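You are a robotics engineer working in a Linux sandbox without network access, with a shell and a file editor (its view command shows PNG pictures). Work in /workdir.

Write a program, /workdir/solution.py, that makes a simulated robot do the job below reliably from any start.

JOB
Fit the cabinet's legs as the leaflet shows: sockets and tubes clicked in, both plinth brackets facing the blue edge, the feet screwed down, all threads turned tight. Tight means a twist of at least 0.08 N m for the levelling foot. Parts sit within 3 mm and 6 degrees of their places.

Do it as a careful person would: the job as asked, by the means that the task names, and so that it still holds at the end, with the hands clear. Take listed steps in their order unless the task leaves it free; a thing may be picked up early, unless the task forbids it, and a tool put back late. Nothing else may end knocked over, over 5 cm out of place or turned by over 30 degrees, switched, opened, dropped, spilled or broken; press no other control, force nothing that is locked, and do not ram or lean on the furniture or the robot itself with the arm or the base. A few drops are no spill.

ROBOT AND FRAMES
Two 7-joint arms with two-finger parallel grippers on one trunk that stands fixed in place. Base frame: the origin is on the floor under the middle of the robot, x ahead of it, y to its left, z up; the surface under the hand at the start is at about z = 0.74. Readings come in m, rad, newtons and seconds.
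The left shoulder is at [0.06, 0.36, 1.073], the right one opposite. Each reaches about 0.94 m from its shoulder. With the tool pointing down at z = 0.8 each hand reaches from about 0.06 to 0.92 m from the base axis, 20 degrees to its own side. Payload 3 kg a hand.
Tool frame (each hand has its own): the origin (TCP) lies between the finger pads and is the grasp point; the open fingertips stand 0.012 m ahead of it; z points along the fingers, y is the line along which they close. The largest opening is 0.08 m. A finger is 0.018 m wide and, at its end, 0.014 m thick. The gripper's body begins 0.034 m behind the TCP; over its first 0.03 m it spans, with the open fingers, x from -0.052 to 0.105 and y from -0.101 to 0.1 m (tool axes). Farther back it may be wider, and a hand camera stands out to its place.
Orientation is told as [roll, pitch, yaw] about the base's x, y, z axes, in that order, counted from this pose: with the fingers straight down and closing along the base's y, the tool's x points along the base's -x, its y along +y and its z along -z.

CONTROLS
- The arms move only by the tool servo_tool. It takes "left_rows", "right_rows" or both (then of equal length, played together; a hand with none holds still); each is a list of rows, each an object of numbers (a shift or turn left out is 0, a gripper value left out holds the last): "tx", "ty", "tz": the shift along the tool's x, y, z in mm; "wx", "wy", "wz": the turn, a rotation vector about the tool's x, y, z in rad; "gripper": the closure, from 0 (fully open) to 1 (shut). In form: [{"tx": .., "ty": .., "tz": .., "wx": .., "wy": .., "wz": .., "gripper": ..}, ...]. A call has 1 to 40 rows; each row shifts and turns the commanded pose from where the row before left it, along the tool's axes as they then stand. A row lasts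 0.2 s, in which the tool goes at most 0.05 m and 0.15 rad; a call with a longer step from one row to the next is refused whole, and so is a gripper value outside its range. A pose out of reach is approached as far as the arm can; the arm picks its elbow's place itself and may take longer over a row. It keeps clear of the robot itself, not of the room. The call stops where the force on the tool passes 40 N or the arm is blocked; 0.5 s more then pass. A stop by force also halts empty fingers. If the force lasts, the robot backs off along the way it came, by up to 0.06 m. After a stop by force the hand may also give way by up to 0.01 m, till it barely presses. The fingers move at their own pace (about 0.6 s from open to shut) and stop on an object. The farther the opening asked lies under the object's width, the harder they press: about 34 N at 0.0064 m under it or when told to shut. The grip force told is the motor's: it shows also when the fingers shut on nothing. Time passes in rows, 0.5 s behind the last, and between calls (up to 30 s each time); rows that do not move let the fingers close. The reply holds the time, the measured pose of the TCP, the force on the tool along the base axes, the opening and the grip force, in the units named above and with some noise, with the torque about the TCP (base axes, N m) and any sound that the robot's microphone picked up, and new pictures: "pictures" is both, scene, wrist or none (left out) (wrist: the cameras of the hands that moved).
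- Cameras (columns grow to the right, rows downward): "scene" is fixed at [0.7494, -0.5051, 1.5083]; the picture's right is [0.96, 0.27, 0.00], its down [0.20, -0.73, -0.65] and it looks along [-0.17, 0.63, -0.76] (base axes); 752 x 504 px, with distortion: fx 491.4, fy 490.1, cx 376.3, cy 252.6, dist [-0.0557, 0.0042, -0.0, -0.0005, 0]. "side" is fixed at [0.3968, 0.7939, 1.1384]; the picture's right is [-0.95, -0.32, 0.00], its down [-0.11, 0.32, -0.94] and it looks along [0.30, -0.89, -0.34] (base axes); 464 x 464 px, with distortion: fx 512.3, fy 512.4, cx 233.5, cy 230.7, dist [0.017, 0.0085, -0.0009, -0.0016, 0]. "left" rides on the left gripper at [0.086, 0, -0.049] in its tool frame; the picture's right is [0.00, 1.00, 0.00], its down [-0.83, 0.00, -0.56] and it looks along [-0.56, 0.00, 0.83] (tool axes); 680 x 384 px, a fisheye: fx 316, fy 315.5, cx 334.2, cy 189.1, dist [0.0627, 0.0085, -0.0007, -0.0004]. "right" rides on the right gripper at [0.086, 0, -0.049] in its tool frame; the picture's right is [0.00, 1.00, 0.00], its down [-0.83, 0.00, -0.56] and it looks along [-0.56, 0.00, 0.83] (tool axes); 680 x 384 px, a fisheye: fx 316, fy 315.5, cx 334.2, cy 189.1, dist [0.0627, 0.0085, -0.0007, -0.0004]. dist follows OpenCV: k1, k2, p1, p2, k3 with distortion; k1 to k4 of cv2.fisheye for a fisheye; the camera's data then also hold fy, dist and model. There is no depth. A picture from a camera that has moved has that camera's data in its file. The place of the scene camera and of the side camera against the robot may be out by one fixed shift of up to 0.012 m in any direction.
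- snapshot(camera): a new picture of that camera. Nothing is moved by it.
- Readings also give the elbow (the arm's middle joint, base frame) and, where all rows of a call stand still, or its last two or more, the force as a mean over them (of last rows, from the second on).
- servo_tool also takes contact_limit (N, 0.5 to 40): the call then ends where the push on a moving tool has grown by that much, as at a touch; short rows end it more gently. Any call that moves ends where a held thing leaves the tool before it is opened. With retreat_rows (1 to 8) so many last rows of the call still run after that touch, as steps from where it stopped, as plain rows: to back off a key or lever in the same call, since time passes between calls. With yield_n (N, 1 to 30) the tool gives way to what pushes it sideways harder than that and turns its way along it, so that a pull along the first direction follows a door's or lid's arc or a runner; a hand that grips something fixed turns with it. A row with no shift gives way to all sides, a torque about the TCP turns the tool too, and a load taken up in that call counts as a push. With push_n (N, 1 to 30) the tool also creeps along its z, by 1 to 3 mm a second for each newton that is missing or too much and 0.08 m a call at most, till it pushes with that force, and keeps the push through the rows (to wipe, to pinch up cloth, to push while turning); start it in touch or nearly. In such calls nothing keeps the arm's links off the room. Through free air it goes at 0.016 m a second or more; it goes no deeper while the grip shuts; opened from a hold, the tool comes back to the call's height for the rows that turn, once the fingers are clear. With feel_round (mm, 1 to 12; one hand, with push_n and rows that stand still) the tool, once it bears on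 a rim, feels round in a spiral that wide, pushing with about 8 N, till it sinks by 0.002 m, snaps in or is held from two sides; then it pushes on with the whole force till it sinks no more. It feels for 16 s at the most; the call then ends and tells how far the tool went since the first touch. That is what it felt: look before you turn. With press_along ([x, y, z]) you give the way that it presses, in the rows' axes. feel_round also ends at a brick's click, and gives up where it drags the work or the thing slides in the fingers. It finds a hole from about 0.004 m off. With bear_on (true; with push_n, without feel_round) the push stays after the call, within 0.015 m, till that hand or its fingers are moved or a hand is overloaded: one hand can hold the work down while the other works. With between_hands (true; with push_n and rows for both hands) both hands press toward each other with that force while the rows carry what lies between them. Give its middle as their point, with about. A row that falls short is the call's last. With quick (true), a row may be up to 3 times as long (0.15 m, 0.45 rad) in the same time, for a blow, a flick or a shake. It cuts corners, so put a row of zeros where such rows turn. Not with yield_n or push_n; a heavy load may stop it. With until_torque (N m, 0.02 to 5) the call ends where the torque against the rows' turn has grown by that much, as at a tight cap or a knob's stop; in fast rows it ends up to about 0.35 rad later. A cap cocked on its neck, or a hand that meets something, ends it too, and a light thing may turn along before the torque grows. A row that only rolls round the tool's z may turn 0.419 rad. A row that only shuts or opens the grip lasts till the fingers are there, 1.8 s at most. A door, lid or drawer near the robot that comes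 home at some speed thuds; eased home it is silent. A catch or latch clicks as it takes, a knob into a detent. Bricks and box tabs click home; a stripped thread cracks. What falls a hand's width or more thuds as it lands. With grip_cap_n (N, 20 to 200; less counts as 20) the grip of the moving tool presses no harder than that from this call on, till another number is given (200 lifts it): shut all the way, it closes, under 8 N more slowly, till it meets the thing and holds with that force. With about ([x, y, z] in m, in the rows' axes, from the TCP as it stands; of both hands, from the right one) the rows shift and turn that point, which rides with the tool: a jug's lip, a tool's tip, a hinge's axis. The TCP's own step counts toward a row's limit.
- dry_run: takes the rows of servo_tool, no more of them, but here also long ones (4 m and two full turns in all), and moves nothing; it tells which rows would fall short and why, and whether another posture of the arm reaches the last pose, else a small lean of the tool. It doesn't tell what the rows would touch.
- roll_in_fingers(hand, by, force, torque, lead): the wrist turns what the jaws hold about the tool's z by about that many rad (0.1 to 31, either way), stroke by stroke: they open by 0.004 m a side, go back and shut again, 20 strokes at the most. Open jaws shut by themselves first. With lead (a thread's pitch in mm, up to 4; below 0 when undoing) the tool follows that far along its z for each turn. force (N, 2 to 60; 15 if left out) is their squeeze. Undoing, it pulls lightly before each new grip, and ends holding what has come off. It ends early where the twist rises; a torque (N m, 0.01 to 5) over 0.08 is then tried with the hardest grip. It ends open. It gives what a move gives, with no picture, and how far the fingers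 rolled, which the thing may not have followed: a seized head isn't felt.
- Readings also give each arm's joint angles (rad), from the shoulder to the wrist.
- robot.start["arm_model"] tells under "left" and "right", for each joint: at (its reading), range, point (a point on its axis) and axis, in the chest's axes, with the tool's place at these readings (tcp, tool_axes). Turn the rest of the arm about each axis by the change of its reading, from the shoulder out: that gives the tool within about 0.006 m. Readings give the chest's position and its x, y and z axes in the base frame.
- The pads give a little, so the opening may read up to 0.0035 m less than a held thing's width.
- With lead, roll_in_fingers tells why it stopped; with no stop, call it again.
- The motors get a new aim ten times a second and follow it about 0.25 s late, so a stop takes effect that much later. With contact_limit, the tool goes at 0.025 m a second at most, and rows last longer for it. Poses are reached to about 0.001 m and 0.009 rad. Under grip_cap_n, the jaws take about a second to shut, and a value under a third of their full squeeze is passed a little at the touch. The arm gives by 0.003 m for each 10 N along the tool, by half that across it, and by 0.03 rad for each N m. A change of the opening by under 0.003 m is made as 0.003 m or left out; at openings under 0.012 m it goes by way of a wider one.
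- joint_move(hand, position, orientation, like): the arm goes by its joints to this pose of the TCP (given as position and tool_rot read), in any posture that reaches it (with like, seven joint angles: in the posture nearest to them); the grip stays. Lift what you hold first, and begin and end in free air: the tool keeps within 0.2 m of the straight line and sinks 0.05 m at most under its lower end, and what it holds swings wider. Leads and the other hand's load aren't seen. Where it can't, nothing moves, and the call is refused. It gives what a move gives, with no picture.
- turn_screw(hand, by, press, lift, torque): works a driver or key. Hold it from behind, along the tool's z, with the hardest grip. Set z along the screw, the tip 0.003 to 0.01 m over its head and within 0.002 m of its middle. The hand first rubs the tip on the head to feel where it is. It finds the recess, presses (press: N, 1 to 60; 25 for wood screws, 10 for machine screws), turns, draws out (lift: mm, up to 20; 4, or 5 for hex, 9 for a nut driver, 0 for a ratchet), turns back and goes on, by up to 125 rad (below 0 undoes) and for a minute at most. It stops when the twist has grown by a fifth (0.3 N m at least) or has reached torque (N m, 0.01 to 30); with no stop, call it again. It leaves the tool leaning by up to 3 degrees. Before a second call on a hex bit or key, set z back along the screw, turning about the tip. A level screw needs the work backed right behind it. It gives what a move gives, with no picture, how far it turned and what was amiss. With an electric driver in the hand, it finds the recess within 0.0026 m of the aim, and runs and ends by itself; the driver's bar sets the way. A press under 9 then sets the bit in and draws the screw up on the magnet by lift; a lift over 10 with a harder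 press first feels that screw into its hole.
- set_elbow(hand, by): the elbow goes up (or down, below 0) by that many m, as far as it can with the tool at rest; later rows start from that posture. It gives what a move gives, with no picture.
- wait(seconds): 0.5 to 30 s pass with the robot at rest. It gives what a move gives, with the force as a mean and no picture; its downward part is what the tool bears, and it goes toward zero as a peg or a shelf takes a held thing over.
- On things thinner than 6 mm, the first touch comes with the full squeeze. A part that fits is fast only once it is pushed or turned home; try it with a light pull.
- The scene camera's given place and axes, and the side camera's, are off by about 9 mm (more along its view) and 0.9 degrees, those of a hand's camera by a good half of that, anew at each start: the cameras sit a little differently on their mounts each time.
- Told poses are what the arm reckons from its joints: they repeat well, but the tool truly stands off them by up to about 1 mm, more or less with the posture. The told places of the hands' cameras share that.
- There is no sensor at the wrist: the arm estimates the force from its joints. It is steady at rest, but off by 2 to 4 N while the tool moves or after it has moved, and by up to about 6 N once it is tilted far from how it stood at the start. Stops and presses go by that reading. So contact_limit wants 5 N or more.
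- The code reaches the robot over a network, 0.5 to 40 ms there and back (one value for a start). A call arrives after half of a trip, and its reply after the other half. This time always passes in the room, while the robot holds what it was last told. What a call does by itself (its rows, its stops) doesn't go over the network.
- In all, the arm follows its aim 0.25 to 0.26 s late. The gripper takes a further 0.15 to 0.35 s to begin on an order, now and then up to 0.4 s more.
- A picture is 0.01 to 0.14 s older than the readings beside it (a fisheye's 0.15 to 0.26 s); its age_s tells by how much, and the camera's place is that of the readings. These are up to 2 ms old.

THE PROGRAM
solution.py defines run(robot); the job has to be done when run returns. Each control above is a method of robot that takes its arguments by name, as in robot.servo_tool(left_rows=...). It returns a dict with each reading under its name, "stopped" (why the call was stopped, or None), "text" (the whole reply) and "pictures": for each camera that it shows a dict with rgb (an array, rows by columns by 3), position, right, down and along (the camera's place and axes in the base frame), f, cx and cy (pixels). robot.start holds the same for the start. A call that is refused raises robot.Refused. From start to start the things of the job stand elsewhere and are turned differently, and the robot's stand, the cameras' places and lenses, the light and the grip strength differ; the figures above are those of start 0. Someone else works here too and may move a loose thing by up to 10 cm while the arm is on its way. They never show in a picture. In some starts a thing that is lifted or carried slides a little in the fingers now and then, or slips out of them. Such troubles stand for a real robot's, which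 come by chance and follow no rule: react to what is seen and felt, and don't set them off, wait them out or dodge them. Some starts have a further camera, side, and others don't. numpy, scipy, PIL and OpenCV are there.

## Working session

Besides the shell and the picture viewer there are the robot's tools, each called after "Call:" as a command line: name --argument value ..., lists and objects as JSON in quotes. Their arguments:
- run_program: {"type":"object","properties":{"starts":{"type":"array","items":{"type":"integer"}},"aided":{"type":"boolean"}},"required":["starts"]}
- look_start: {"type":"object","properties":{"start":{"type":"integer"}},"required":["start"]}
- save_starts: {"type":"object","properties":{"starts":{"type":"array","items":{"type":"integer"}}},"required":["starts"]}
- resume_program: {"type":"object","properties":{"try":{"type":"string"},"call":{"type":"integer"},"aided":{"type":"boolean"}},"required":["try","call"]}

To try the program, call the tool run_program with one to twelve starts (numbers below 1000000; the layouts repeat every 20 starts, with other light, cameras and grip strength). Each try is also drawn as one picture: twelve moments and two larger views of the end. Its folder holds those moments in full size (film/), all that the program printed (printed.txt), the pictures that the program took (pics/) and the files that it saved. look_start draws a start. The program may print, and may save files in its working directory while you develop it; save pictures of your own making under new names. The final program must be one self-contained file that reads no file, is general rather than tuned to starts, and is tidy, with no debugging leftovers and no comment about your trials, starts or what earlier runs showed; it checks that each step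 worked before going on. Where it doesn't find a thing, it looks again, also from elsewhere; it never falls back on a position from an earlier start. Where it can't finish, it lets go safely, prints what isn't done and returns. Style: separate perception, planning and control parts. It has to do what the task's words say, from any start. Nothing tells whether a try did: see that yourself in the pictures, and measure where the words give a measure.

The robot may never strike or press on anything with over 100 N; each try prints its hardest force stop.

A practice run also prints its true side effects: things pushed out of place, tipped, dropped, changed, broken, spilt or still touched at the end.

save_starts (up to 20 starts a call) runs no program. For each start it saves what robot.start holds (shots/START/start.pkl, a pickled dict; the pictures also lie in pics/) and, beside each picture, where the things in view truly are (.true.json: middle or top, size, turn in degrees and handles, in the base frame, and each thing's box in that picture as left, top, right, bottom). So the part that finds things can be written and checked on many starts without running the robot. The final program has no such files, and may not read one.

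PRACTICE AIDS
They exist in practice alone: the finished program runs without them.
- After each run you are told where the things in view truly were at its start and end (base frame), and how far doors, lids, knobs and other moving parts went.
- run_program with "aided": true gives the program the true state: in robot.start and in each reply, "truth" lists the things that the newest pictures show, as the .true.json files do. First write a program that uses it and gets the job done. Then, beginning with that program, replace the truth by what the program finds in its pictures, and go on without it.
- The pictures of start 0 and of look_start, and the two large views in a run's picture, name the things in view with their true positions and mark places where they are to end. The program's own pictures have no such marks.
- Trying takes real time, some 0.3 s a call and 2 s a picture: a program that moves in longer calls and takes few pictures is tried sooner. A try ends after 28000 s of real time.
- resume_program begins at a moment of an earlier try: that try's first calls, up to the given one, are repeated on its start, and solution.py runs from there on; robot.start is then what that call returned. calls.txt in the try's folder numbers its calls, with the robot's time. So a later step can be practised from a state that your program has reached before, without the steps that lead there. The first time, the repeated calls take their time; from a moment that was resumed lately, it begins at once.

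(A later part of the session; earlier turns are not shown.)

```bash
cd /workdir; cat src/4_planning.py
```

```text
# ======================================================================================
# Planning: what stands where, how to grip it, where to take it and by which way
# ======================================================================================

MOST_LEAN = np.radians(56)   # of the hand from straight down
MARGINS = (0.012, 0.004)     # room for the hand: wished for, and the least
BACK_OFF = 0.06              # from where a grip is approached, and a part is held over its place


@dataclass(eq=False)
class Leg:
    name: str
    base: np.ndarray         # middle of its hole at the panel's top
    needs: list              # the shapes that it gets, in order
    fitted: list = field(default_factory=list)


class Scene:
    """What is known of the panel, the parts and the things round them."""

    def __init__(self, panel):
        self.panel = panel
        self.legs = [Leg(f"leg {i + 1}", panel(hole), [s for s in KIT if s is not BRACKET or hole[0] > 0])
                     for i, hole in enumerate(HOLES)]
        self.loose = []
        self.furniture = []
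        self.furnish()

    def furnish(self):
        """Model what carries the kit from where its parts stand, and keep off the leaflet behind it."""
        def block(half, top, pose, name="wood"):
            return Part(Shape(name, (Box((-half[0], half[0]), (-half[1], half[1]), (top - 0.12, top)),)), pose)

        spots = [self.panel.local(part.pose.p)[:2] for part in self.loose]
        low = np.min([-PANEL_HALF - 0.03] + [spot - 0.045 for spot in spots], axis=0)
        high = np.max([PANEL_HALF + 0.03] + [spot + 0.045 for spot in spots], axis=0)
        slope = turn(-0.9 * Y)
        behind = self.panel.p + 0.17 * X - 2 * PANEL_THICKNESS * Z + slope @ (0.2 * X)
        self.furniture = [block((2, 2), 0, Pose(TABLE_TOP * Z)),
                          block((high - low) / 2, -PANEL_THICKNESS, self.panel @ Pose(np.r_[(low + high) / 2, 0])),
                          block(PANEL_HALF + 0.018, -0.006, self.panel),
                          block(PANEL_HALF, 0, self.panel, "panel"),
                          block((0.2, 0.26), 0, Pose(behind, slope), "leaflet")]
        stands = {SOCKET: (0.045, 0.012), FOOT: (0.045, 0.022), TUBE: (0.008, 0.016)}
        for part in self.loose:
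            if part.shape in stands and part.pose.tilt < 0.1:
                half, top = stands[part.shape]
                self.furniture.append(block((half, half), top, Pose(part.pose.p, self.panel.R)))

    def place(self, shape, leg, height=None):
        """The pose of a shape on a leg's axis: as fitted, or at this height over the panel."""
        return Pose(leg.base + (shape.seat if height is None else height) * Z, self.panel.R)

    def stack(self, leg):
        return [Part(shape, self.place(shape, leg)) for shape in leg.fitted]

    def parts(self, without=None):
        return ([part for part in self.loose if part is not without]
                + [part for leg in self.legs for part in self.stack(leg)])

    def obstacles(self, without=None):
        return self.parts(without) + self.furniture

    def missing(self):
        there = [part.shape for part in self.parts()]
        return {shape: count - there.count(shape) for shape, count in KIT.items()}

    def entered(self, shape, leg):
        """The loose part of this shape that already stands in its place on the leg, if any."""
        for part in self.loose:
            if (part.shape is shape and part.pose.tilt < 0.2 and apart(part.pose.p, leg.base) < 0.005
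                    and part.pose.p[2] < leg.base[2] + shape.mouth - 0.0015):
                return part
        return None

    def free(self, shape):
        taken = [self.entered(shape, leg) for leg in self.legs if shape in leg.needs and shape not in leg.fitted]
        return [part for part in self.loose if part.shape is shape and part not in taken]


def lean(tool):
    return np.pi - tool.tilt


def wrist(tool, shoulder):
    """About where the arm's wrist joint is when the tool stands so."""
    inward = (shoulder - tool.p) * (1, 1, 0)
    return tool.p - 0.207 * tool.axis + 0.088 * unit(inward - (inward @ tool.axis) * tool.axis)


@lru_cache(maxsize=None)
def hand_points(gap_mm):
    """Points on the hand, and a factor on their distances: the fingers may pass closer."""
    tips = np.vstack([box.skin(0.007) for box in fingers(gap_mm / 1000)])
    palm = np.vstack([box.skin(0.016) for box in PALM])
    return np.vstack([tips, palm]), np.r_[np.full(len(tips), 3.0), np.ones(len(palm))]


def room(arm, tool, gap, obstacles, load=None):
    """The least distance of the hand, and of a load given in its frame, from the obstacles."""
    points, factors = hand_points(round(gap * 1000))
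    if load is not None:
        points, factors = np.vstack([points, load.points]), np.r_[factors, np.ones(len(load.shape.skin))]
    points, joint, least = tool(points), wrist(tool, arm.shoulder), 0.03
    for obstacle in obstacles:
        corners = obstacle.pose(obstacle.shape.corners)
        low, high = corners.min(0) - 0.03, corners.max(0) + 0.03
        near = np.flatnonzero(points[:, 2] < high[2])
        near = near[((points[near] > low) & (points[near] < high)).all(1)]
        if len(near):
            least = min(least, (obstacle.distance(points[near]) * factors[near]).min())
        if joint[2] - 0.065 < high[2]:
            least = min(least, obstacle.distance(joint) - 0.065)
    return least


def backed(tool, by):
    return tool.shifted(-by * tool.axis)


def clear(arm, tool, gap, obstacles, margin):
    """Whether the arm can come to this pose, and leave it, along the fingers."""
    return (arm.may_reach(tool) and arm.may_reach(backed(tool, BACK_OFF))
            and all(room(arm, backed(tool, by), gap, obstacles) > margin for by in np.linspace(0, BACK_OFF, 4)))


def route(arm, goal, gap, obstacles, load=None):
    """Poses that lead up, across at the least safe height, and down to the goal."""
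    for top in max(arm.pose.p[2], goal.p[2]) + np.arange(0, 0.3, 0.015):
        start, end = (pose.shifted((top - pose.p[2]) * Z) for pose in (arm.pose, goal))
        across = arm.between(start, end)
        if all(room(arm, pose, gap, obstacles, load) > 0.018 for pose in across):
            return [leg for leg, length in (([start], top - arm.pose.p[2]), (across, 1), ([goal], top - goal.p[2]))
                    if length > 0.002]
    raise Setback("no free way for the hand")


@dataclass
class Grip:
    arm: "Arm"
    part: Part
    hold: Pose       # of the tool, in the part's frame
    width: float
    cost: float

    @property
    def tool(self):
        return self.part.pose @ self.hold

    @property
    def opening(self):
        return min(WIDEST, self.width + 0.022)

    def fits(self, scene, margin):
        """Whether only the pads would touch the part, and nothing else is in the way."""
        return (room(self.arm, self.tool, self.width + 0.003, [self.part]) > 0.001
                and clear(self.arm, self.tool, self.opening, scene.obstacles(self.part), margin))


@dataclass
class Plan:
    grip: Grip
    goal: Pose = None    # of the part
    stops: tuple = ()    # poses that the tool has to reach after the grip


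def grips(part, arms):
    """The ways to grip a part, with a cost for being askew or awkward."""
    level, found = heading(part.pose.R[2]), []
    skews = [s for s in np.radians(np.arange(-180, 180, 15)) if abs(abs(s) - part.pose.tilt) <= MOST_LEAN]
    for rank, spot in enumerate(part.shape.holds):
        for roll, skew in product(spot.rolls or level + np.radians(np.arange(0, 360, 15)), skews):
            axes = turn(roll * Z) @ turn(skew * Y) @ DOWN
            hold = Pose(np.array(spot.point) - spot.depth * axes[:, 2], axes)
            tool = part.pose @ hold
            cost = skew ** 2 + lean(tool) ** 2 + 0.4 * rank + 2 * abs(tool.R[2, 1]) + 0.5 * (abs(skew) > 0.01)
            found += [Grip(arm, part, hold, spot.width, cost + arm.strain(tool))
                      for arm in arms if lean(tool) <= MOST_LEAN and arm.may_reach(tool)]
    return found


def cheapest(options):
    return sorted(options, key=lambda option: option.cost)


def fitting_plans(scene, arms, shape, leg):
    """Grips on free parts that also suit leading them into the leg, the best first."""
    options = [grip for part in scene.free(shape) for grip in grips(part, arms) if grip.hold.tilt >= np.pi - MOST_LEAN]
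    for grip in options:
        grip.cost += 0.5 * apart(grip.part.pose.p, leg.base)
    entered = scene.place(shape, leg, shape.mouth - shape.entry - 0.003)
    over = (shape.mouth + BACK_OFF - entered.p[2] + leg.base[2]) * Z
    turns = [turn(angle * Z) for angle in np.radians(np.arange(0, 360, 15 if shape.round else 360))]
    own = scene.stack(leg)
    for margin, grip in product(MARGINS, cheapest(options)):
        arm = grip.arm
        goals = [Pose(entered.p, R @ entered.R) for R in turns]
        goals = [g for g in goals if arm.may_reach(g @ grip.hold) and arm.may_reach((g @ grip.hold).shifted(over))]
        if not goals or not grip.fits(scene, margin):
            continue
        rest = [o for o in scene.obstacles(grip.part) if apart(o.pose.p, leg.base) > 1e-6]
        goals.sort(key=lambda g: arm.strain(g @ grip.hold) + 0.05 * abs(arm.yaw(g @ grip.hold) - arm.yaw(grip.tool)))
        for goal in goals:
            tool = goal @ grip.hold
            deepest = tool.shifted(-min(0.02, entered.p[2] - leg.base[2] - shape.seat) * Z)
            if room(arm, tool, grip.width, own) > 0.002 and clear(arm, deepest, grip.opening, rest, margin):
                yield Plan(grip, goal, (tool.shifted(over), deepest))
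                break


def lowest_release(scene, grip, axes, leg):
    """How low over the panel a held part gets before the hand meets the leg."""
    shape = grip.part.shape
    heights = np.arange(shape.mouth - shape.entry, shape.seat, -0.001)
    free = [room(grip.arm, Pose(leg.base + height * Z, axes) @ grip.hold, grip.width, scene.stack(leg)) > 0.002
            for height in heights]
    return heights[max(0, (free + [False]).index(False) - 1)]


def setting_down_plans(scene, arms, shape, leg):
    """Grips and poses on the panel that leave a part more upright, or within the right arm's reach."""
    spots = sorted((np.array([x, y, 0.0]) for x, y in product(np.arange(-0.09, 0.1, 0.045), repeat=2)),
                   key=np.linalg.norm)
    spots = [spot for spot in scene.panel(np.array(spots)) if min(apart(spot, g.base) for g in scene.legs) > 0.08]
    fitters = [arm for arm in arms if arm.may_reach(arm.facing(leg.base + 0.1 * Z))]
    options = []
    for part in scene.free(shape):
        stranded = not any(arm.may_reach(arm.facing(part.middle)) for arm in fitters)
        for grip, tilt in product(grips(part, arms), shape.rests):
            hinge = unit(np.cross(Z, part.pose.axis)) if part.pose.tilt > 0.05 else grip.tool.R[:, 1]
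            axes = turn((tilt - part.pose.tilt) * hinge) @ part.pose.R
            leaning = lean(Pose(0 * Z, axes) @ grip.hold)
            if (stranded or tilt < part.pose.tilt - 0.4) and leaning <= MOST_LEAN:
                options.append((3 * tilt + leaning ** 2 + grip.cost, grip, axes))
    options.sort(key=lambda option: option[0])
    for margin, (_, grip, axes) in product(MARGINS, options):
        arm, obstacles = grip.arm, scene.obstacles(grip.part)
        lying = Pose(-axes @ (shape.length / 2 * Z), axes)
        lying = lying.shifted(-lying(shape.skin)[:, 2].min() * Z)
        on_panel = (lying @ grip.hold).shifted(scene.panel.p)
        if room(arm, on_panel, grip.opening, scene.furniture[3:4]) <= margin or not grip.fits(scene, margin):
            continue
        goals = [Pose(spot, turn(angle * Z)) @ lying for spot in spots for angle in np.radians(np.arange(0, 360, 30))]
        goals.sort(key=lambda g: arm.strain(g @ grip.hold) + 3 * apart(g.p, scene.panel.p))
        for goal in goals:
            tool = goal @ grip.hold
            if (all(other.distance(goal(shape.skin)).min() > 0.02 for other in scene.parts(grip.part))
                    and clear(arm, tool, grip.opening, obstacles, margin)):
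                yield Plan(grip, goal, (tool.shifted(BACK_OFF * Z), tool))
                break


def working_plans(scene, arms, part, straight):
    """Grips on a part where it stands; straight asks for those along its axis."""
    options = [grip for grip in grips(part, arms) if not straight or grip.hold.tilt > np.pi - 0.01]
    for grip in options:
        grip.cost += apart(grip.arm.pose.p, part.pose.p) + 0.2 * abs(grip.arm.yaw(grip.tool) - grip.arm.yaw(grip.arm.pose))
    return (Plan(grip) for margin, grip in product(MARGINS, cheapest(options)) if grip.fits(scene, margin))


def next_leg(scene, arms, shape, legs):
    """The leg to go on with: one whose part is already in, else the one with the least choice."""
    def choice(leg):
        able = [arm for arm in arms if arm.may_reach(arm.facing(leg.base + 0.1 * Z))]
        return sum(arm.may_reach(arm.facing(part.middle)) for arm in able for part in scene.free(shape))

    return min(legs, key=lambda leg: (scene.entered(shape, leg) is None, choice(leg), leg.base[1]))
```

```bash
cd /workdir; cat src/5_control.py
```

```text
# ======================================================================================
# Control: one arm's moves, grips and pictures
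# ======================================================================================

class Arm:
    """One arm. Its poses are the told ones plus an offset, which makes both arms agree."""

    def __init__(self, robot, side):
        self.robot, self.side = robot, side
        model = robot.start["arm_model"][side]
        joints = np.array(model["point"]) + robot.start["chest position"]
        self.shoulder = joints[0]
        self.upper, self.fore = np.linalg.norm(joints[3] - joints[0]), np.linalg.norm(joints[5] - joints[3])
        self.span = self.upper + self.fore - 0.012
        self.crook = np.arccos(abs(unit(joints[5] - joints[3]) @ model["axis"][4]))
        self.first_joints = [float(angle) for angle in model["at"]]
        sense = -np.sign(np.dot(model["axis"][6], model["tool_axes"][2]))
        self.yaw_middle = sense * np.mean(model["range"][6])
        self.yaw_play = np.ptp(model["range"][6]) / 2 - 0.25
        self.offset = np.zeros(3)
        self.correction = Pose(np.zeros(3))
        self.clicked = False
        self.holding = False
        self._read(robot.start)
        self.first_view = self._view(robot.start)
        self.camera = self.pose.inverse() @ self.first_view.told

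    def _read(self, reply):
        turned = Rotation.from_euler("xyz", reply[f"{self.side}_tool_rot"]).as_matrix()
        self.pose = Pose(np.array(reply[f"{self.side}_position"]) + self.offset, turned @ DOWN)
        self.gap = reply[f"{self.side}_finger_gap"]
        self.joints = reply[f"{self.side}_joint angles"]
        self.clicked |= any(sound in str(reply.get("heard")) for sound in ("snap", "click"))
        return reply

    def _view(self, reply):
        picture = dict(reply["pictures"][self.side])
        picture["position"] = np.array(picture["position"]) + self.offset
        return View(picture, self.pose, self.gap, self.correction)

    def set_offset(self, offset):
        self.pose = self.pose.shifted(offset - self.offset)
        self.offset = offset

    # ---- what the arm can do ----

    def bearing(self, point):
        return heading(point - self.shoulder)

    def facing(self, point):
        """The pose with the fingers straight down at a point and the camera toward the shoulder."""
        return Pose(point, turn(self.bearing(point) * Z) @ DOWN)

    def yaw(self, tool):
        """The hand's turn about the vertical, counted on through the last joint's range."""
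        middle = self.bearing(tool.p) + self.yaw_middle
        return middle + wrap(heading((swing(tool.axis, -Z) @ tool.R @ DOWN)[:, 0]) - middle)

    def may_reach(self, tool):
        """Whether the arm takes this pose with its elbow up and its wrist bent the usual way."""
        out = wrist(tool, self.shoulder) - self.shoulder
        length = np.linalg.norm(out)
        if not 0.25 < length < self.span:
            return False
        slope = (np.arcsin(out[2] / length) - self.crook
                 - np.arccos((self.fore ** 2 + length ** 2 - self.upper ** 2) / (2 * self.fore * length)))
        under = np.sin(slope) * unit(out * (1, 1, 0)) - np.cos(slope) * Z
        return tool.axis @ under > 0.08 and abs(self.yaw(tool) - self.bearing(tool.p) - self.yaw_middle) < self.yaw_play

    def strain(self, tool):
        """A small cost for a hand that is turned far or stretched far."""
        stretch = np.linalg.norm(wrist(tool, self.shoulder) - self.shoulder) / self.span
        return 0.05 * (self.yaw(tool) - self.bearing(tool.p)) ** 2 + 0.3 * stretch ** 8

    def between(self, start, end, step=0.04, twist=0.14):
        """Poses from start to end, turning the way round that the last joint allows."""
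        yaws = self.yaw(start), self.yaw(end)
        leans = [Rotation.from_matrix(swing(-Z, pose.axis)).as_rotvec() for pose in (start, end)]
        angle = abs(yaws[1] - yaws[0]) + np.linalg.norm(leans[1] - leans[0])
        count = int(np.ceil(max(np.linalg.norm(end.p - start.p) / step, angle / twist, 1)))
        return [Pose((1 - s) * start.p + s * end.p,
                     turn((1 - s) * leans[0] + s * leans[1]) @ turn(((1 - s) * yaws[0] + s * yaws[1]) * Z) @ DOWN)
                for s in np.linspace(0, 1, count + 1)]

    def _rows(self, stretches, step, twist=0.14):
        """Rows through each stretch of poses, with a rest after each so that no corner is cut."""
        rows, last = [], self.pose
        for stretch in stretches:
            for goal in stretch:
                for pose in self.between(last, goal, step * 1.001, twist * 1.02)[1:]:
                    change = last.inverse() @ pose
                    values = np.r_[change.p * 1000, Rotation.from_matrix(change.R).as_rotvec()]
                    if np.abs(values).max() > 1e-6:
                        rows.append(dict(zip(("tx", "ty", "tz", "wx", "wy", "wz"), map(float, values))))
                    last = pose
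            rows.append({})
        return rows

    def reaches(self, poses):
        """Ask the robot whether it gets through these poses."""
        rows = [row for row in self._rows([poses], 0.5, 1.0) if row]
        try:
            return "every row is in reach" in self.robot.dry_run(**{f"{self.side}_rows": rows})["text"]
        except self.robot.Refused:
            return False

    # ---- moving ----

    def _call(self, control, **arguments):
        try:
            reply = self._read(control(**arguments))
        except self.robot.Refused as refusal:
            raise Setback(f"a move was refused: {refusal}") from refusal
        if "left the tool" in str(reply["stopped"]):
            self.holding = False
            raise Setback("the part slipped out of the fingers")
        return reply

    def _servo(self, rows, **options):
        return self._call(self.robot.servo_tool, **{f"{self.side}_rows": rows}, **options)

    def travel(self, stretches, step=0.04, gap=None, look=False):
        """Move through free air; with look, come to rest and give the camera's view."""
        rows = self._rows(stretches, step) + [{}] * look
        if gap is not None:
            rows[0] = dict(rows[0], gripper=1 - gap / WIDEST)
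        for first in range(0, len(rows), 40):
            last = first + 40 >= len(rows)
            reply = self._servo(rows[first:first + 40], **({"pictures": "wrist"} if look and last else {}))
            if reply["stopped"]:
                raise Setback(f"the {self.side} arm was stopped on its way")
        miss = stretches[-1][-1].inverse() @ self.pose
        if np.linalg.norm(miss.p) > 0.012 or Rotation.from_matrix(miss.R).magnitude() > 0.08:
            raise Setback(f"the {self.side} arm fell short of its goal")
        return self._view(reply) if look else None

    def unwind(self, goal):
        """Go to a pose by the joints, into the posture nearest to the first one."""
        orientation = Rotation.from_matrix(goal.R @ DOWN).as_euler("xyz")
        self._call(self.robot.joint_move, hand=self.side, position=(goal.p - self.offset).tolist(),
                   orientation=orientation.tolist(), like=self.first_joints)

    def go(self, goal, step=0.04, **options):
        return self.travel([[goal]], step, **options)

    def settle_at(self, goal, step=0.015):
        """Go to a pose and take out what is left of the error."""
        self.go(goal, step)
        for _ in range(2):
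            if apart(self.pose.p, goal.p) > 0.0006:
                self.go(goal)

    def creep(self, goal, limit=8, step=0.005):
        """Go slowly, ending at a touch; tells whether the way was free."""
        rows = self._rows([[goal]], step)
        return not any(self._servo(rows[first:first + 40], contact_limit=limit)["stopped"]
                       for first in range(0, len(rows), 40))

    def set_gap(self, gap):
        self._servo([{"gripper": 1 - gap / WIDEST}])
        self.holding = False

    def close_on(self, width):
        self._servo([{"gripper": 1.0}])
        self.holding = -0.006 < self.gap - width < 0.005
        if not self.holding:
            raise Setback(f"the fingers shut to {self.gap * 1000:.0f} mm instead of {width * 1000:.0f} mm")

    def _down(self):
        return [float(v) for v in self.pose.R.T @ -Z]

    def feel_in(self):
        """Lower the held part lightly, feeling round for the opening if it lands on the rim."""
        self._servo([{}] * 3, push_n=8, feel_round=4, press_along=self._down())

    def push(self, force):
        """Press straight down and ease off again; gives the height that the TCP got to."""
        if force <= 30:
            self._servo([{}] * 10, push_n=force, yield_n=3)
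        else:
            self.creep(self.pose.shifted(-0.04 * Z), force)
        height = self.pose.p[2]
        self._servo(self._rows([[self.pose.shifted(0.03 * Z)]], 0.01))
        return height

    def screw(self, angle, torque):
        """Roll the foot in the fingers; tells whether it ended at that torque."""
        reply = self._call(self.robot.roll_in_fingers, hand=self.side, by=angle, force=15, torque=torque,
                           lead=THREAD_PITCH_MM)
        return "rose to the torque" in reply["text"]
```

```bash
cd /workdir; cat src/6_job.py
```

```text
# ======================================================================================
# The job
# ======================================================================================

ATTEMPTS = 10                                                     # for one part on one leg
ROUND_VIEWS = ((0.0, 0.1), (0.0, 0.8), (1.2, 0.6), (-1.2, 0.6))   # (turn, slant) of the line of sight
SURE = 0.45                                                       # share of an outline that confirms a part


class Job:
    def __init__(self, robot):
        self.arms = [Arm(robot, "left"), Arm(robot, "right")]
        self.scene = None
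        self.working = None

    # ---- getting about ----

    def obstacles(self, without=None):
        return self.scene.obstacles(without) if self.scene else []

    def park(self, arm):
        rest = Pose(arm.shoulder + (0.38, 0.12 * np.sign(arm.shoulder[1]), 0.0), DOWN)
        if np.linalg.norm(arm.pose.p - rest.p) < 0.02:
            return
        self.working = arm
        try:
            arm.travel(route(arm, rest, WIDEST, self.obstacles()), gap=WIDEST)
        except Setback:
            if arm.pose.p[2] < rest.p[2] - 0.07:
                raise
            arm.unwind(rest)

    def make_way(self, arm):
        for other in self.arms:
            if other is not arm:
                self.park(other)
        self.working = arm

    def choose(self, plans):
        """The first of the plans whose poses the robot says that it reaches, or None."""
        for plan in islice(plans, 15):
            self.make_way(plan.grip.arm)
            if plan.grip.arm.reaches([backed(plan.grip.tool, BACK_OFF), plan.grip.tool, *plan.stops]):
                return plan
        return None

    def grip_for_work(self, part, straight):
        plan = self.choose(working_plans(self.scene, self.arms, part, straight))
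        if plan is None:
            raise Setback(f"no room to work on the {part.shape.name}")
        return plan.grip

    def move(self, arm, goal, gap=WIDEST, load=None, look=True):
        """Take the hand to a pose, with the other arm out of the way."""
        self.make_way(arm)
        way = route(arm, goal, max(gap, arm.gap), self.obstacles(), load)
        return arm.travel(way, gap=None if load else gap, look=look)

    # ---- looking ----

    def look_round(self, arm, point, sights=ROUND_VIEWS, distance=0.32):
        """Views of a point from those of the given directions that the arm can take."""
        views = []
        self.make_way(arm)
        for swerve, slant in sights:
            about = turn((0.5 * arm.bearing(point) + swerve) * Z)
            axes = about @ turn((0.47 - slant) * Y) @ DOWN
            eye = point + distance * about @ (-np.sin(slant), 0, np.cos(slant))
            tool = Pose(eye - axes @ arm.camera.p, axes)
            if arm.may_reach(tool) and room(arm, tool, WIDEST, self.obstacles()) > 0.025 and arm.reaches([tool]):
                views.append(self.move(arm, tool))
        return views

    def locate_panel(self):
        for arm in self.arms:
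            panel = find_panel(arm.first_view)
            if panel:
                return panel
        for x, y, arm in product((0.62, 0.45, 0.75), (0.05, 0.25, 0.45), self.arms):
            point = np.array([x, y * np.sign(arm.shoulder[1]), TABLE_TOP])
            for view in self.look_round(arm, point, ((0.0, 0.4),), 0.42):
                panel = find_panel(view)
                if panel:
                    return panel
        raise Setback("the panel was not found")

    def survey(self):
        """Find the panel, calibrate both hand cameras on its holes, and find the parts."""
        panel, views, sides = self.locate_panel(), [], []
        for arm in self.arms:
            side = np.sign(arm.shoulder[1]) * Y
            own = self.look_round(arm, panel.p + 0.05 * side, ROUND_VIEWS + ((0.0, 0.45),), 0.36)
            own += self.look_round(arm, panel.p + 0.25 * side, distance=0.34)
            arm.correction, seen = calibrate(own, panel)
            if self.scene is None:
                panel, self.scene = seen, Scene(seen)
            arm.set_offset(panel.p - seen.p)
            for view in own:
                view.shift(arm.offset)
            views += own
            sides.append(panel.p + 0.25 * side)
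        self.search(views, sides, fallen=False)
        self.scene.furnish()
        if any(self.scene.missing().values()):
            self.take_stock(panel.p)
            self.scene.furnish()

    def search(self, views, places, fallen):
        scene = self.scene
        scene.loose += find_parts(views, scene.parts(), scene.furniture, scene.missing(), places, fallen)

    def take_stock(self, place):
        """Look round a place, then farther afield, until all loose parts are accounted for."""
        scene, views = self.scene, []
        farther = [scene.panel.p + (x, y, 0) for x, y in product((0, 0.15, -0.15), (0, -0.25, 0.25, -0.45, 0.45))]
        stations = [np.r_[place[:2], scene.panel.p[2]]]
        stations += sorted((s for s in farther if apart(s, place) > 0.1), key=lambda s: apart(s, place))
        for station in stations:
            arm = min(self.arms, key=lambda a: apart(a.shoulder, station) - 0.1 * (a is self.working))
            views += self.look_round(arm, station)
            self.recheck(views, station)
            for fallen in (False, True):
                self.search(views, [station], fallen)
            if not any(scene.missing().values()):
                return

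    def recheck(self, views, station):
        """Forget the loose parts near a station that are no longer where they were."""
        for part in [p for p in self.scene.loose if apart(p.middle, station) < 0.2]:
            showing = [view for view in views if view.shows(view.project(part.middle), 25)]
            if len(showing) >= 2:
                spread = [0.003] * 3 + [0.05 * (part.pose.tilt > 0.01)] * 2 + [0.05]
                part.pose, support = refine(part, showing, self.scene.obstacles(part), spread)
                if support < SURE:
                    self.scene.loose.remove(part)

    def sight_part(self, part, view):
        """Correct a loose part's pose from a close view."""
        fallen = part.pose.tilt > 0.01
        spread = (0.004, 0.004, 0.0005 * fallen, 0.02 * fallen, 0.02 * fallen, 0.1)
        pose, support = refine(part, [view], self.scene.obstacles(part), spread, windows=(10, 5, 3, 2))
        if support < SURE:
            raise Setback(f"the {part.shape.name} is not where it was")
        part.pose = pose

    def sight_leg(self, leg, view, others):
        """Correct a leg's place from a close view of its hole or of what stands in it."""
        stack = [part for part in self.scene.stack(leg) if part.shape in (SOCKET, TUBE)]
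        mark = stack[-1] if stack else Part(HOLE, Pose(leg.base))
        others = others + [p for p in self.scene.parts() if p.shape is not mark.shape or apart(p.pose.p, leg.base) > 0]
        pose, support = refine(mark, [view], others, (0.004, 0.004, 0, 0, 0, 0), windows=(10, 5, 3, 2))
        if support < SURE:
            raise Setback(f"{leg.name} is not where it was")
        leg.base = leg.base + pose.p - mark.pose.p

    def sight_hold(self, grip, view):
        """Correct the hold if the view shows that the part has slid in the fingers."""
        tool = view.tool
        held = grip.part.at(tool @ grip.hold.inverse())
        pose, support = find_in_hand(held, view, self.obstacles())
        slid = np.linalg.norm(pose(held.shape.skin) - held.points, axis=1).max()
        if support > SURE and (slid > 0.002 or not held.shape.round):
            grip.hold = pose.inverse() @ tool
        return grip.part.at(tool @ grip.hold.inverse())

    def sight_entered(self, part, leg, view):
        """Find how deep a part stands on its leg."""
        shape, scene = part.shape, self.scene
        if shape is BRACKET:
            self.sight_leg(leg, view, [])
        aside = 0.0004 if shape is BRACKET else 0.002
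        fits = [refine(part.at(Pose(scene.place(shape, leg, height).p, swing(part.pose.axis, Z) @ part.pose.R)),
                       [view], scene.obstacles(part), (aside, aside, 0.004, 0, 0, 0.1), windows=(10, 5, 3, 2))
                for height in np.arange(shape.seat, shape.mouth, 0.006)]
        part.pose, support = max(fits, key=lambda fit: fit[1])
        if support < SURE:
            raise Setback(f"the {shape.name} is not seen on {leg.name}")

    # ---- handling ----

    def approach(self, grip):
        """Bring the open fingers round the part, after a last close look at it."""
        arm = grip.arm
        self.sight_part(grip.part, self.move(arm, backed(grip.tool, BACK_OFF), grip.opening))
        arm.settle_at(backed(grip.tool, BACK_OFF - 0.015))
        if not arm.creep(grip.tool):
            raise Setback(f"the fingers met something on their way to the {grip.part.shape.name}")

    def pick(self, grip):
        self.approach(grip)
        grip.arm.close_on(grip.width)
        grip.hold = grip.part.pose.inverse() @ grip.arm.pose
        self.scene.loose.remove(grip.part)

    def carry(self, grip, goal):
        """Take the held part to a pose and give the view from there."""
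        view = self.move(grip.arm, goal @ grip.hold, grip.width, grip.part.at(grip.hold.inverse()))
        if grip.arm.gap < grip.width - 0.008:
            grip.arm.holding = False
            raise Setback(f"the {grip.part.shape.name} is no longer in the fingers")
        return view

    def let_go(self, grip):
        """Release the part, draw back, and give the view from there."""
        arm = grip.arm
        grip.part.pose = arm.pose @ grip.hold.inverse()
        arm.set_gap(grip.opening)
        if grip.part not in self.scene.loose:
            self.scene.loose.append(grip.part)
        return arm.go(backed(arm.pose, BACK_OFF), 0.02, look=True)

    def set_down(self, grip, goal):
        self.sight_hold(grip, self.carry(grip, goal.shifted(0.04 * Z)))
        grip.arm.creep((goal @ grip.hold).shifted(-0.003 * Z), 6)
        self.let_go(grip)
        self.scene.loose.remove(grip.part)
        self.take_stock(goal.p)

    def lead_in(self, grip, axes, leg):
        """Lead the held part into its place on the leg, far enough for it to stay there."""
        arm, shape, origin = grip.arm, grip.part.shape, grip.part.pose
        for _ in range(4):
            view = self.carry(grip, Pose(leg.base + (shape.mouth + BACK_OFF) * Z, axes))
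            held = self.sight_hold(grip, view)
            if shape.round:
                axes = swing(held.pose.axis, Z) @ held.pose.R
            self.sight_leg(leg, view, [held])
            over = Pose(leg.base + (shape.mouth + 0.004) * Z, axes) @ grip.hold
            arm.settle_at(over)
            if shape.round or not arm.creep(over.shifted(-(shape.entry + 0.007) * Z), 5, 0.0015):
                arm.feel_in()
            if (arm.pose @ grip.hold.inverse()).p[2] < leg.base[2] + shape.mouth - shape.entry:
                if not shape.round:
                    self.run_down(grip, axes, leg)
                self.sight_entered(grip.part, leg, self.let_go(grip))
                return
            arm.go(arm.pose.shifted(0.02 * Z), 0.005)
        self.set_down(grip, origin)

    def run_down(self, grip, axes, leg):
        """Take the held bracket down the tube as far as the hand gets, and turn it to face the right way."""
        arm = grip.arm
        low = leg.base[2] + lowest_release(self.scene, grip, axes, leg)
        arm.creep(arm.pose.shifted((low - (arm.pose @ grip.hold.inverse()).p[2]) * Z))
        held = self.sight_hold(grip, arm.go(arm.pose, look=True))
        error = wrap(heading(held.pose.R[:, 0]) - heading(axes[:, 0]))
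        if abs(error) > np.radians(1):
            arm.creep(arm.pose.turned(turn(-error * Z), held.pose.p), 12)

    def bring(self, shape, leg):
        """Put a part into the leg, or where that can't be done at once, make one easier to take."""
        plan = self.choose(fitting_plans(self.scene, self.arms, shape, leg))
        if plan:
            self.pick(plan.grip)
            self.lead_in(plan.grip, plan.goal.R, leg)
            return True
        plan = self.choose(setting_down_plans(self.scene, self.arms, shape, leg))
        if plan:
            self.pick(plan.grip)
            self.set_down(plan.grip, plan.goal)
        return plan is not None

    # ---- making fast ----

    def click_in(self, part, leg):
        """Press on the part's rim with the fingertips until it clicks."""
        shape, rim = part.shape, part.shape.solids[-1]
        grip = self.grip_for_work(part, straight=True)
        arm, gap = grip.arm, rim.radius + rim.bore - 0.011

        def on_top(height):
            return Pose(leg.base + (height + shape.length + 0.012) * Z, grip.tool.R)

        standing = part.pose.p[2] - leg.base[2]
        self.move(arm, on_top(standing + 0.02), gap, look=False)
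        for force in (30, 40, 40):
            arm.settle_at(on_top(standing + 0.004))
            proud = arm.push(force) - on_top(shape.seat).p[2]
            if any(each.clicked for each in self.arms) and proud < 0.004:
                return True
        self.sight_entered(part, leg, arm.go(on_top(shape.seat + 0.05), 0.015, gap=grip.opening, look=True))
        return False

    def square(self, part, leg):
        """See that the bracket lies on the collar with its plate to the blue edge; else set it so."""
        goal = self.scene.place(BRACKET, leg)
        error = wrap(heading(part.pose.R[:, 0]) - heading(goal.R[:, 0]))
        if abs(error) < np.radians(4) and part.pose.p[2] - goal.p[2] < 0.0025:
            return True
        grip = self.grip_for_work(part, straight=False)
        self.approach(grip)
        grip.arm.close_on(grip.width)
        grip.hold = part.pose.inverse() @ grip.arm.pose
        for share in np.linspace(0, 1, 2 + int(abs(error) / 0.3))[1:]:
            grip.arm.creep(Pose(part.pose.p, turn(-share * error * Z) @ part.pose.R) @ grip.hold, 12)
        grip.arm.creep(goal @ grip.hold, 6)
        self.sight_entered(part, leg, self.let_go(grip))
        return False

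    def screw_down(self, part, leg):
        """Turn the foot until the thread is tight, and try the twist once more."""
        grip = self.grip_for_work(part, straight=True)
        arm = grip.arm
        self.approach(grip)
        turns = 2 * np.pi * THREAD_LENGTH * 1000 / THREAD_PITCH_MM
        tight = (arm.screw(turns + 12, 0.15) or arm.screw(turns, 0.15)) and arm.screw(1, 0.3)
        arm.set_gap(WIDEST)
        self.sight_entered(part, leg, arm.go(backed(arm.pose, BACK_OFF), 0.02, look=True))
        return tight and abs(part.pose.p[2] - leg.base[2] - FOOT.seat) < 0.003

    # ---- the steps ----

    def recover(self):
        """Let go, draw the hand back and find out how things stand now."""
        arm = self.working
        place = arm.pose.p
        if arm.holding:
            arm.creep(arm.pose.shifted((TABLE_TOP + 0.015 - place[2]) * Z), 6)
        arm.set_gap(min(WIDEST, max(arm.gap, 0.03) + 0.015))
        arm.creep(backed(arm.pose, 0.04), 15)
        self.take_stock(place)

    def fit(self, shape, leg):
        """One part on one leg; tells whether it is done."""
        finish = {SOCKET: self.click_in, TUBE: self.click_in, BRACKET: self.square, FOOT: self.screw_down}[shape]
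        for arm in self.arms:
            arm.clicked = False
        upset = False
        for _ in range(ATTEMPTS):
            try:
                if upset:
                    self.recover()
                    upset = False
                part = self.scene.entered(shape, leg)
                if part is None:
                    if not self.bring(shape, leg):
                        return False
                elif finish(part, leg):
                    self.scene.loose.remove(part)
                    leg.fitted.append(shape)
                    return True
            except Setback as setback:
                print(f"{shape.name} on {leg.name}: {setback}")
                upset = True
        return False

    def assemble(self):
        self.survey()
        for shape in KIT:
            legs = [leg for leg in self.scene.legs if leg.needs[len(leg.fitted):][:1] == [shape]]
            while legs:
                leg = next_leg(self.scene, self.arms, shape, legs)
                legs.remove(leg)
                self.fit(shape, leg)

    def leave(self):
        """Put down what is still held, take both hands clear and say what is left undone."""
        for arm in self.arms:
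            try:
                if arm.holding:
                    arm.creep(arm.pose.shifted((TABLE_TOP + 0.015 - arm.pose.p[2]) * Z), 6)
                    arm.set_gap(WIDEST)
                self.park(arm)
            except Setback as setback:
                print(f"The {arm.side} hand could not be taken clear: {setback}")
        undone = [f"{shape.name} on {leg.name}" for leg in (self.scene.legs if self.scene else [])
                  for shape in leg.needs if shape not in leg.fitted]
        if self.scene is None or undone:
            print("Not done:", ", ".join(undone) or "all of it")
        else:
            print("All four legs are fitted.")


def run(robot):
    job = Job(robot)
    try:
        job.assemble()
    except Setback as setback:
        print(f"Stopped: {setback}")
    job.leave()
```

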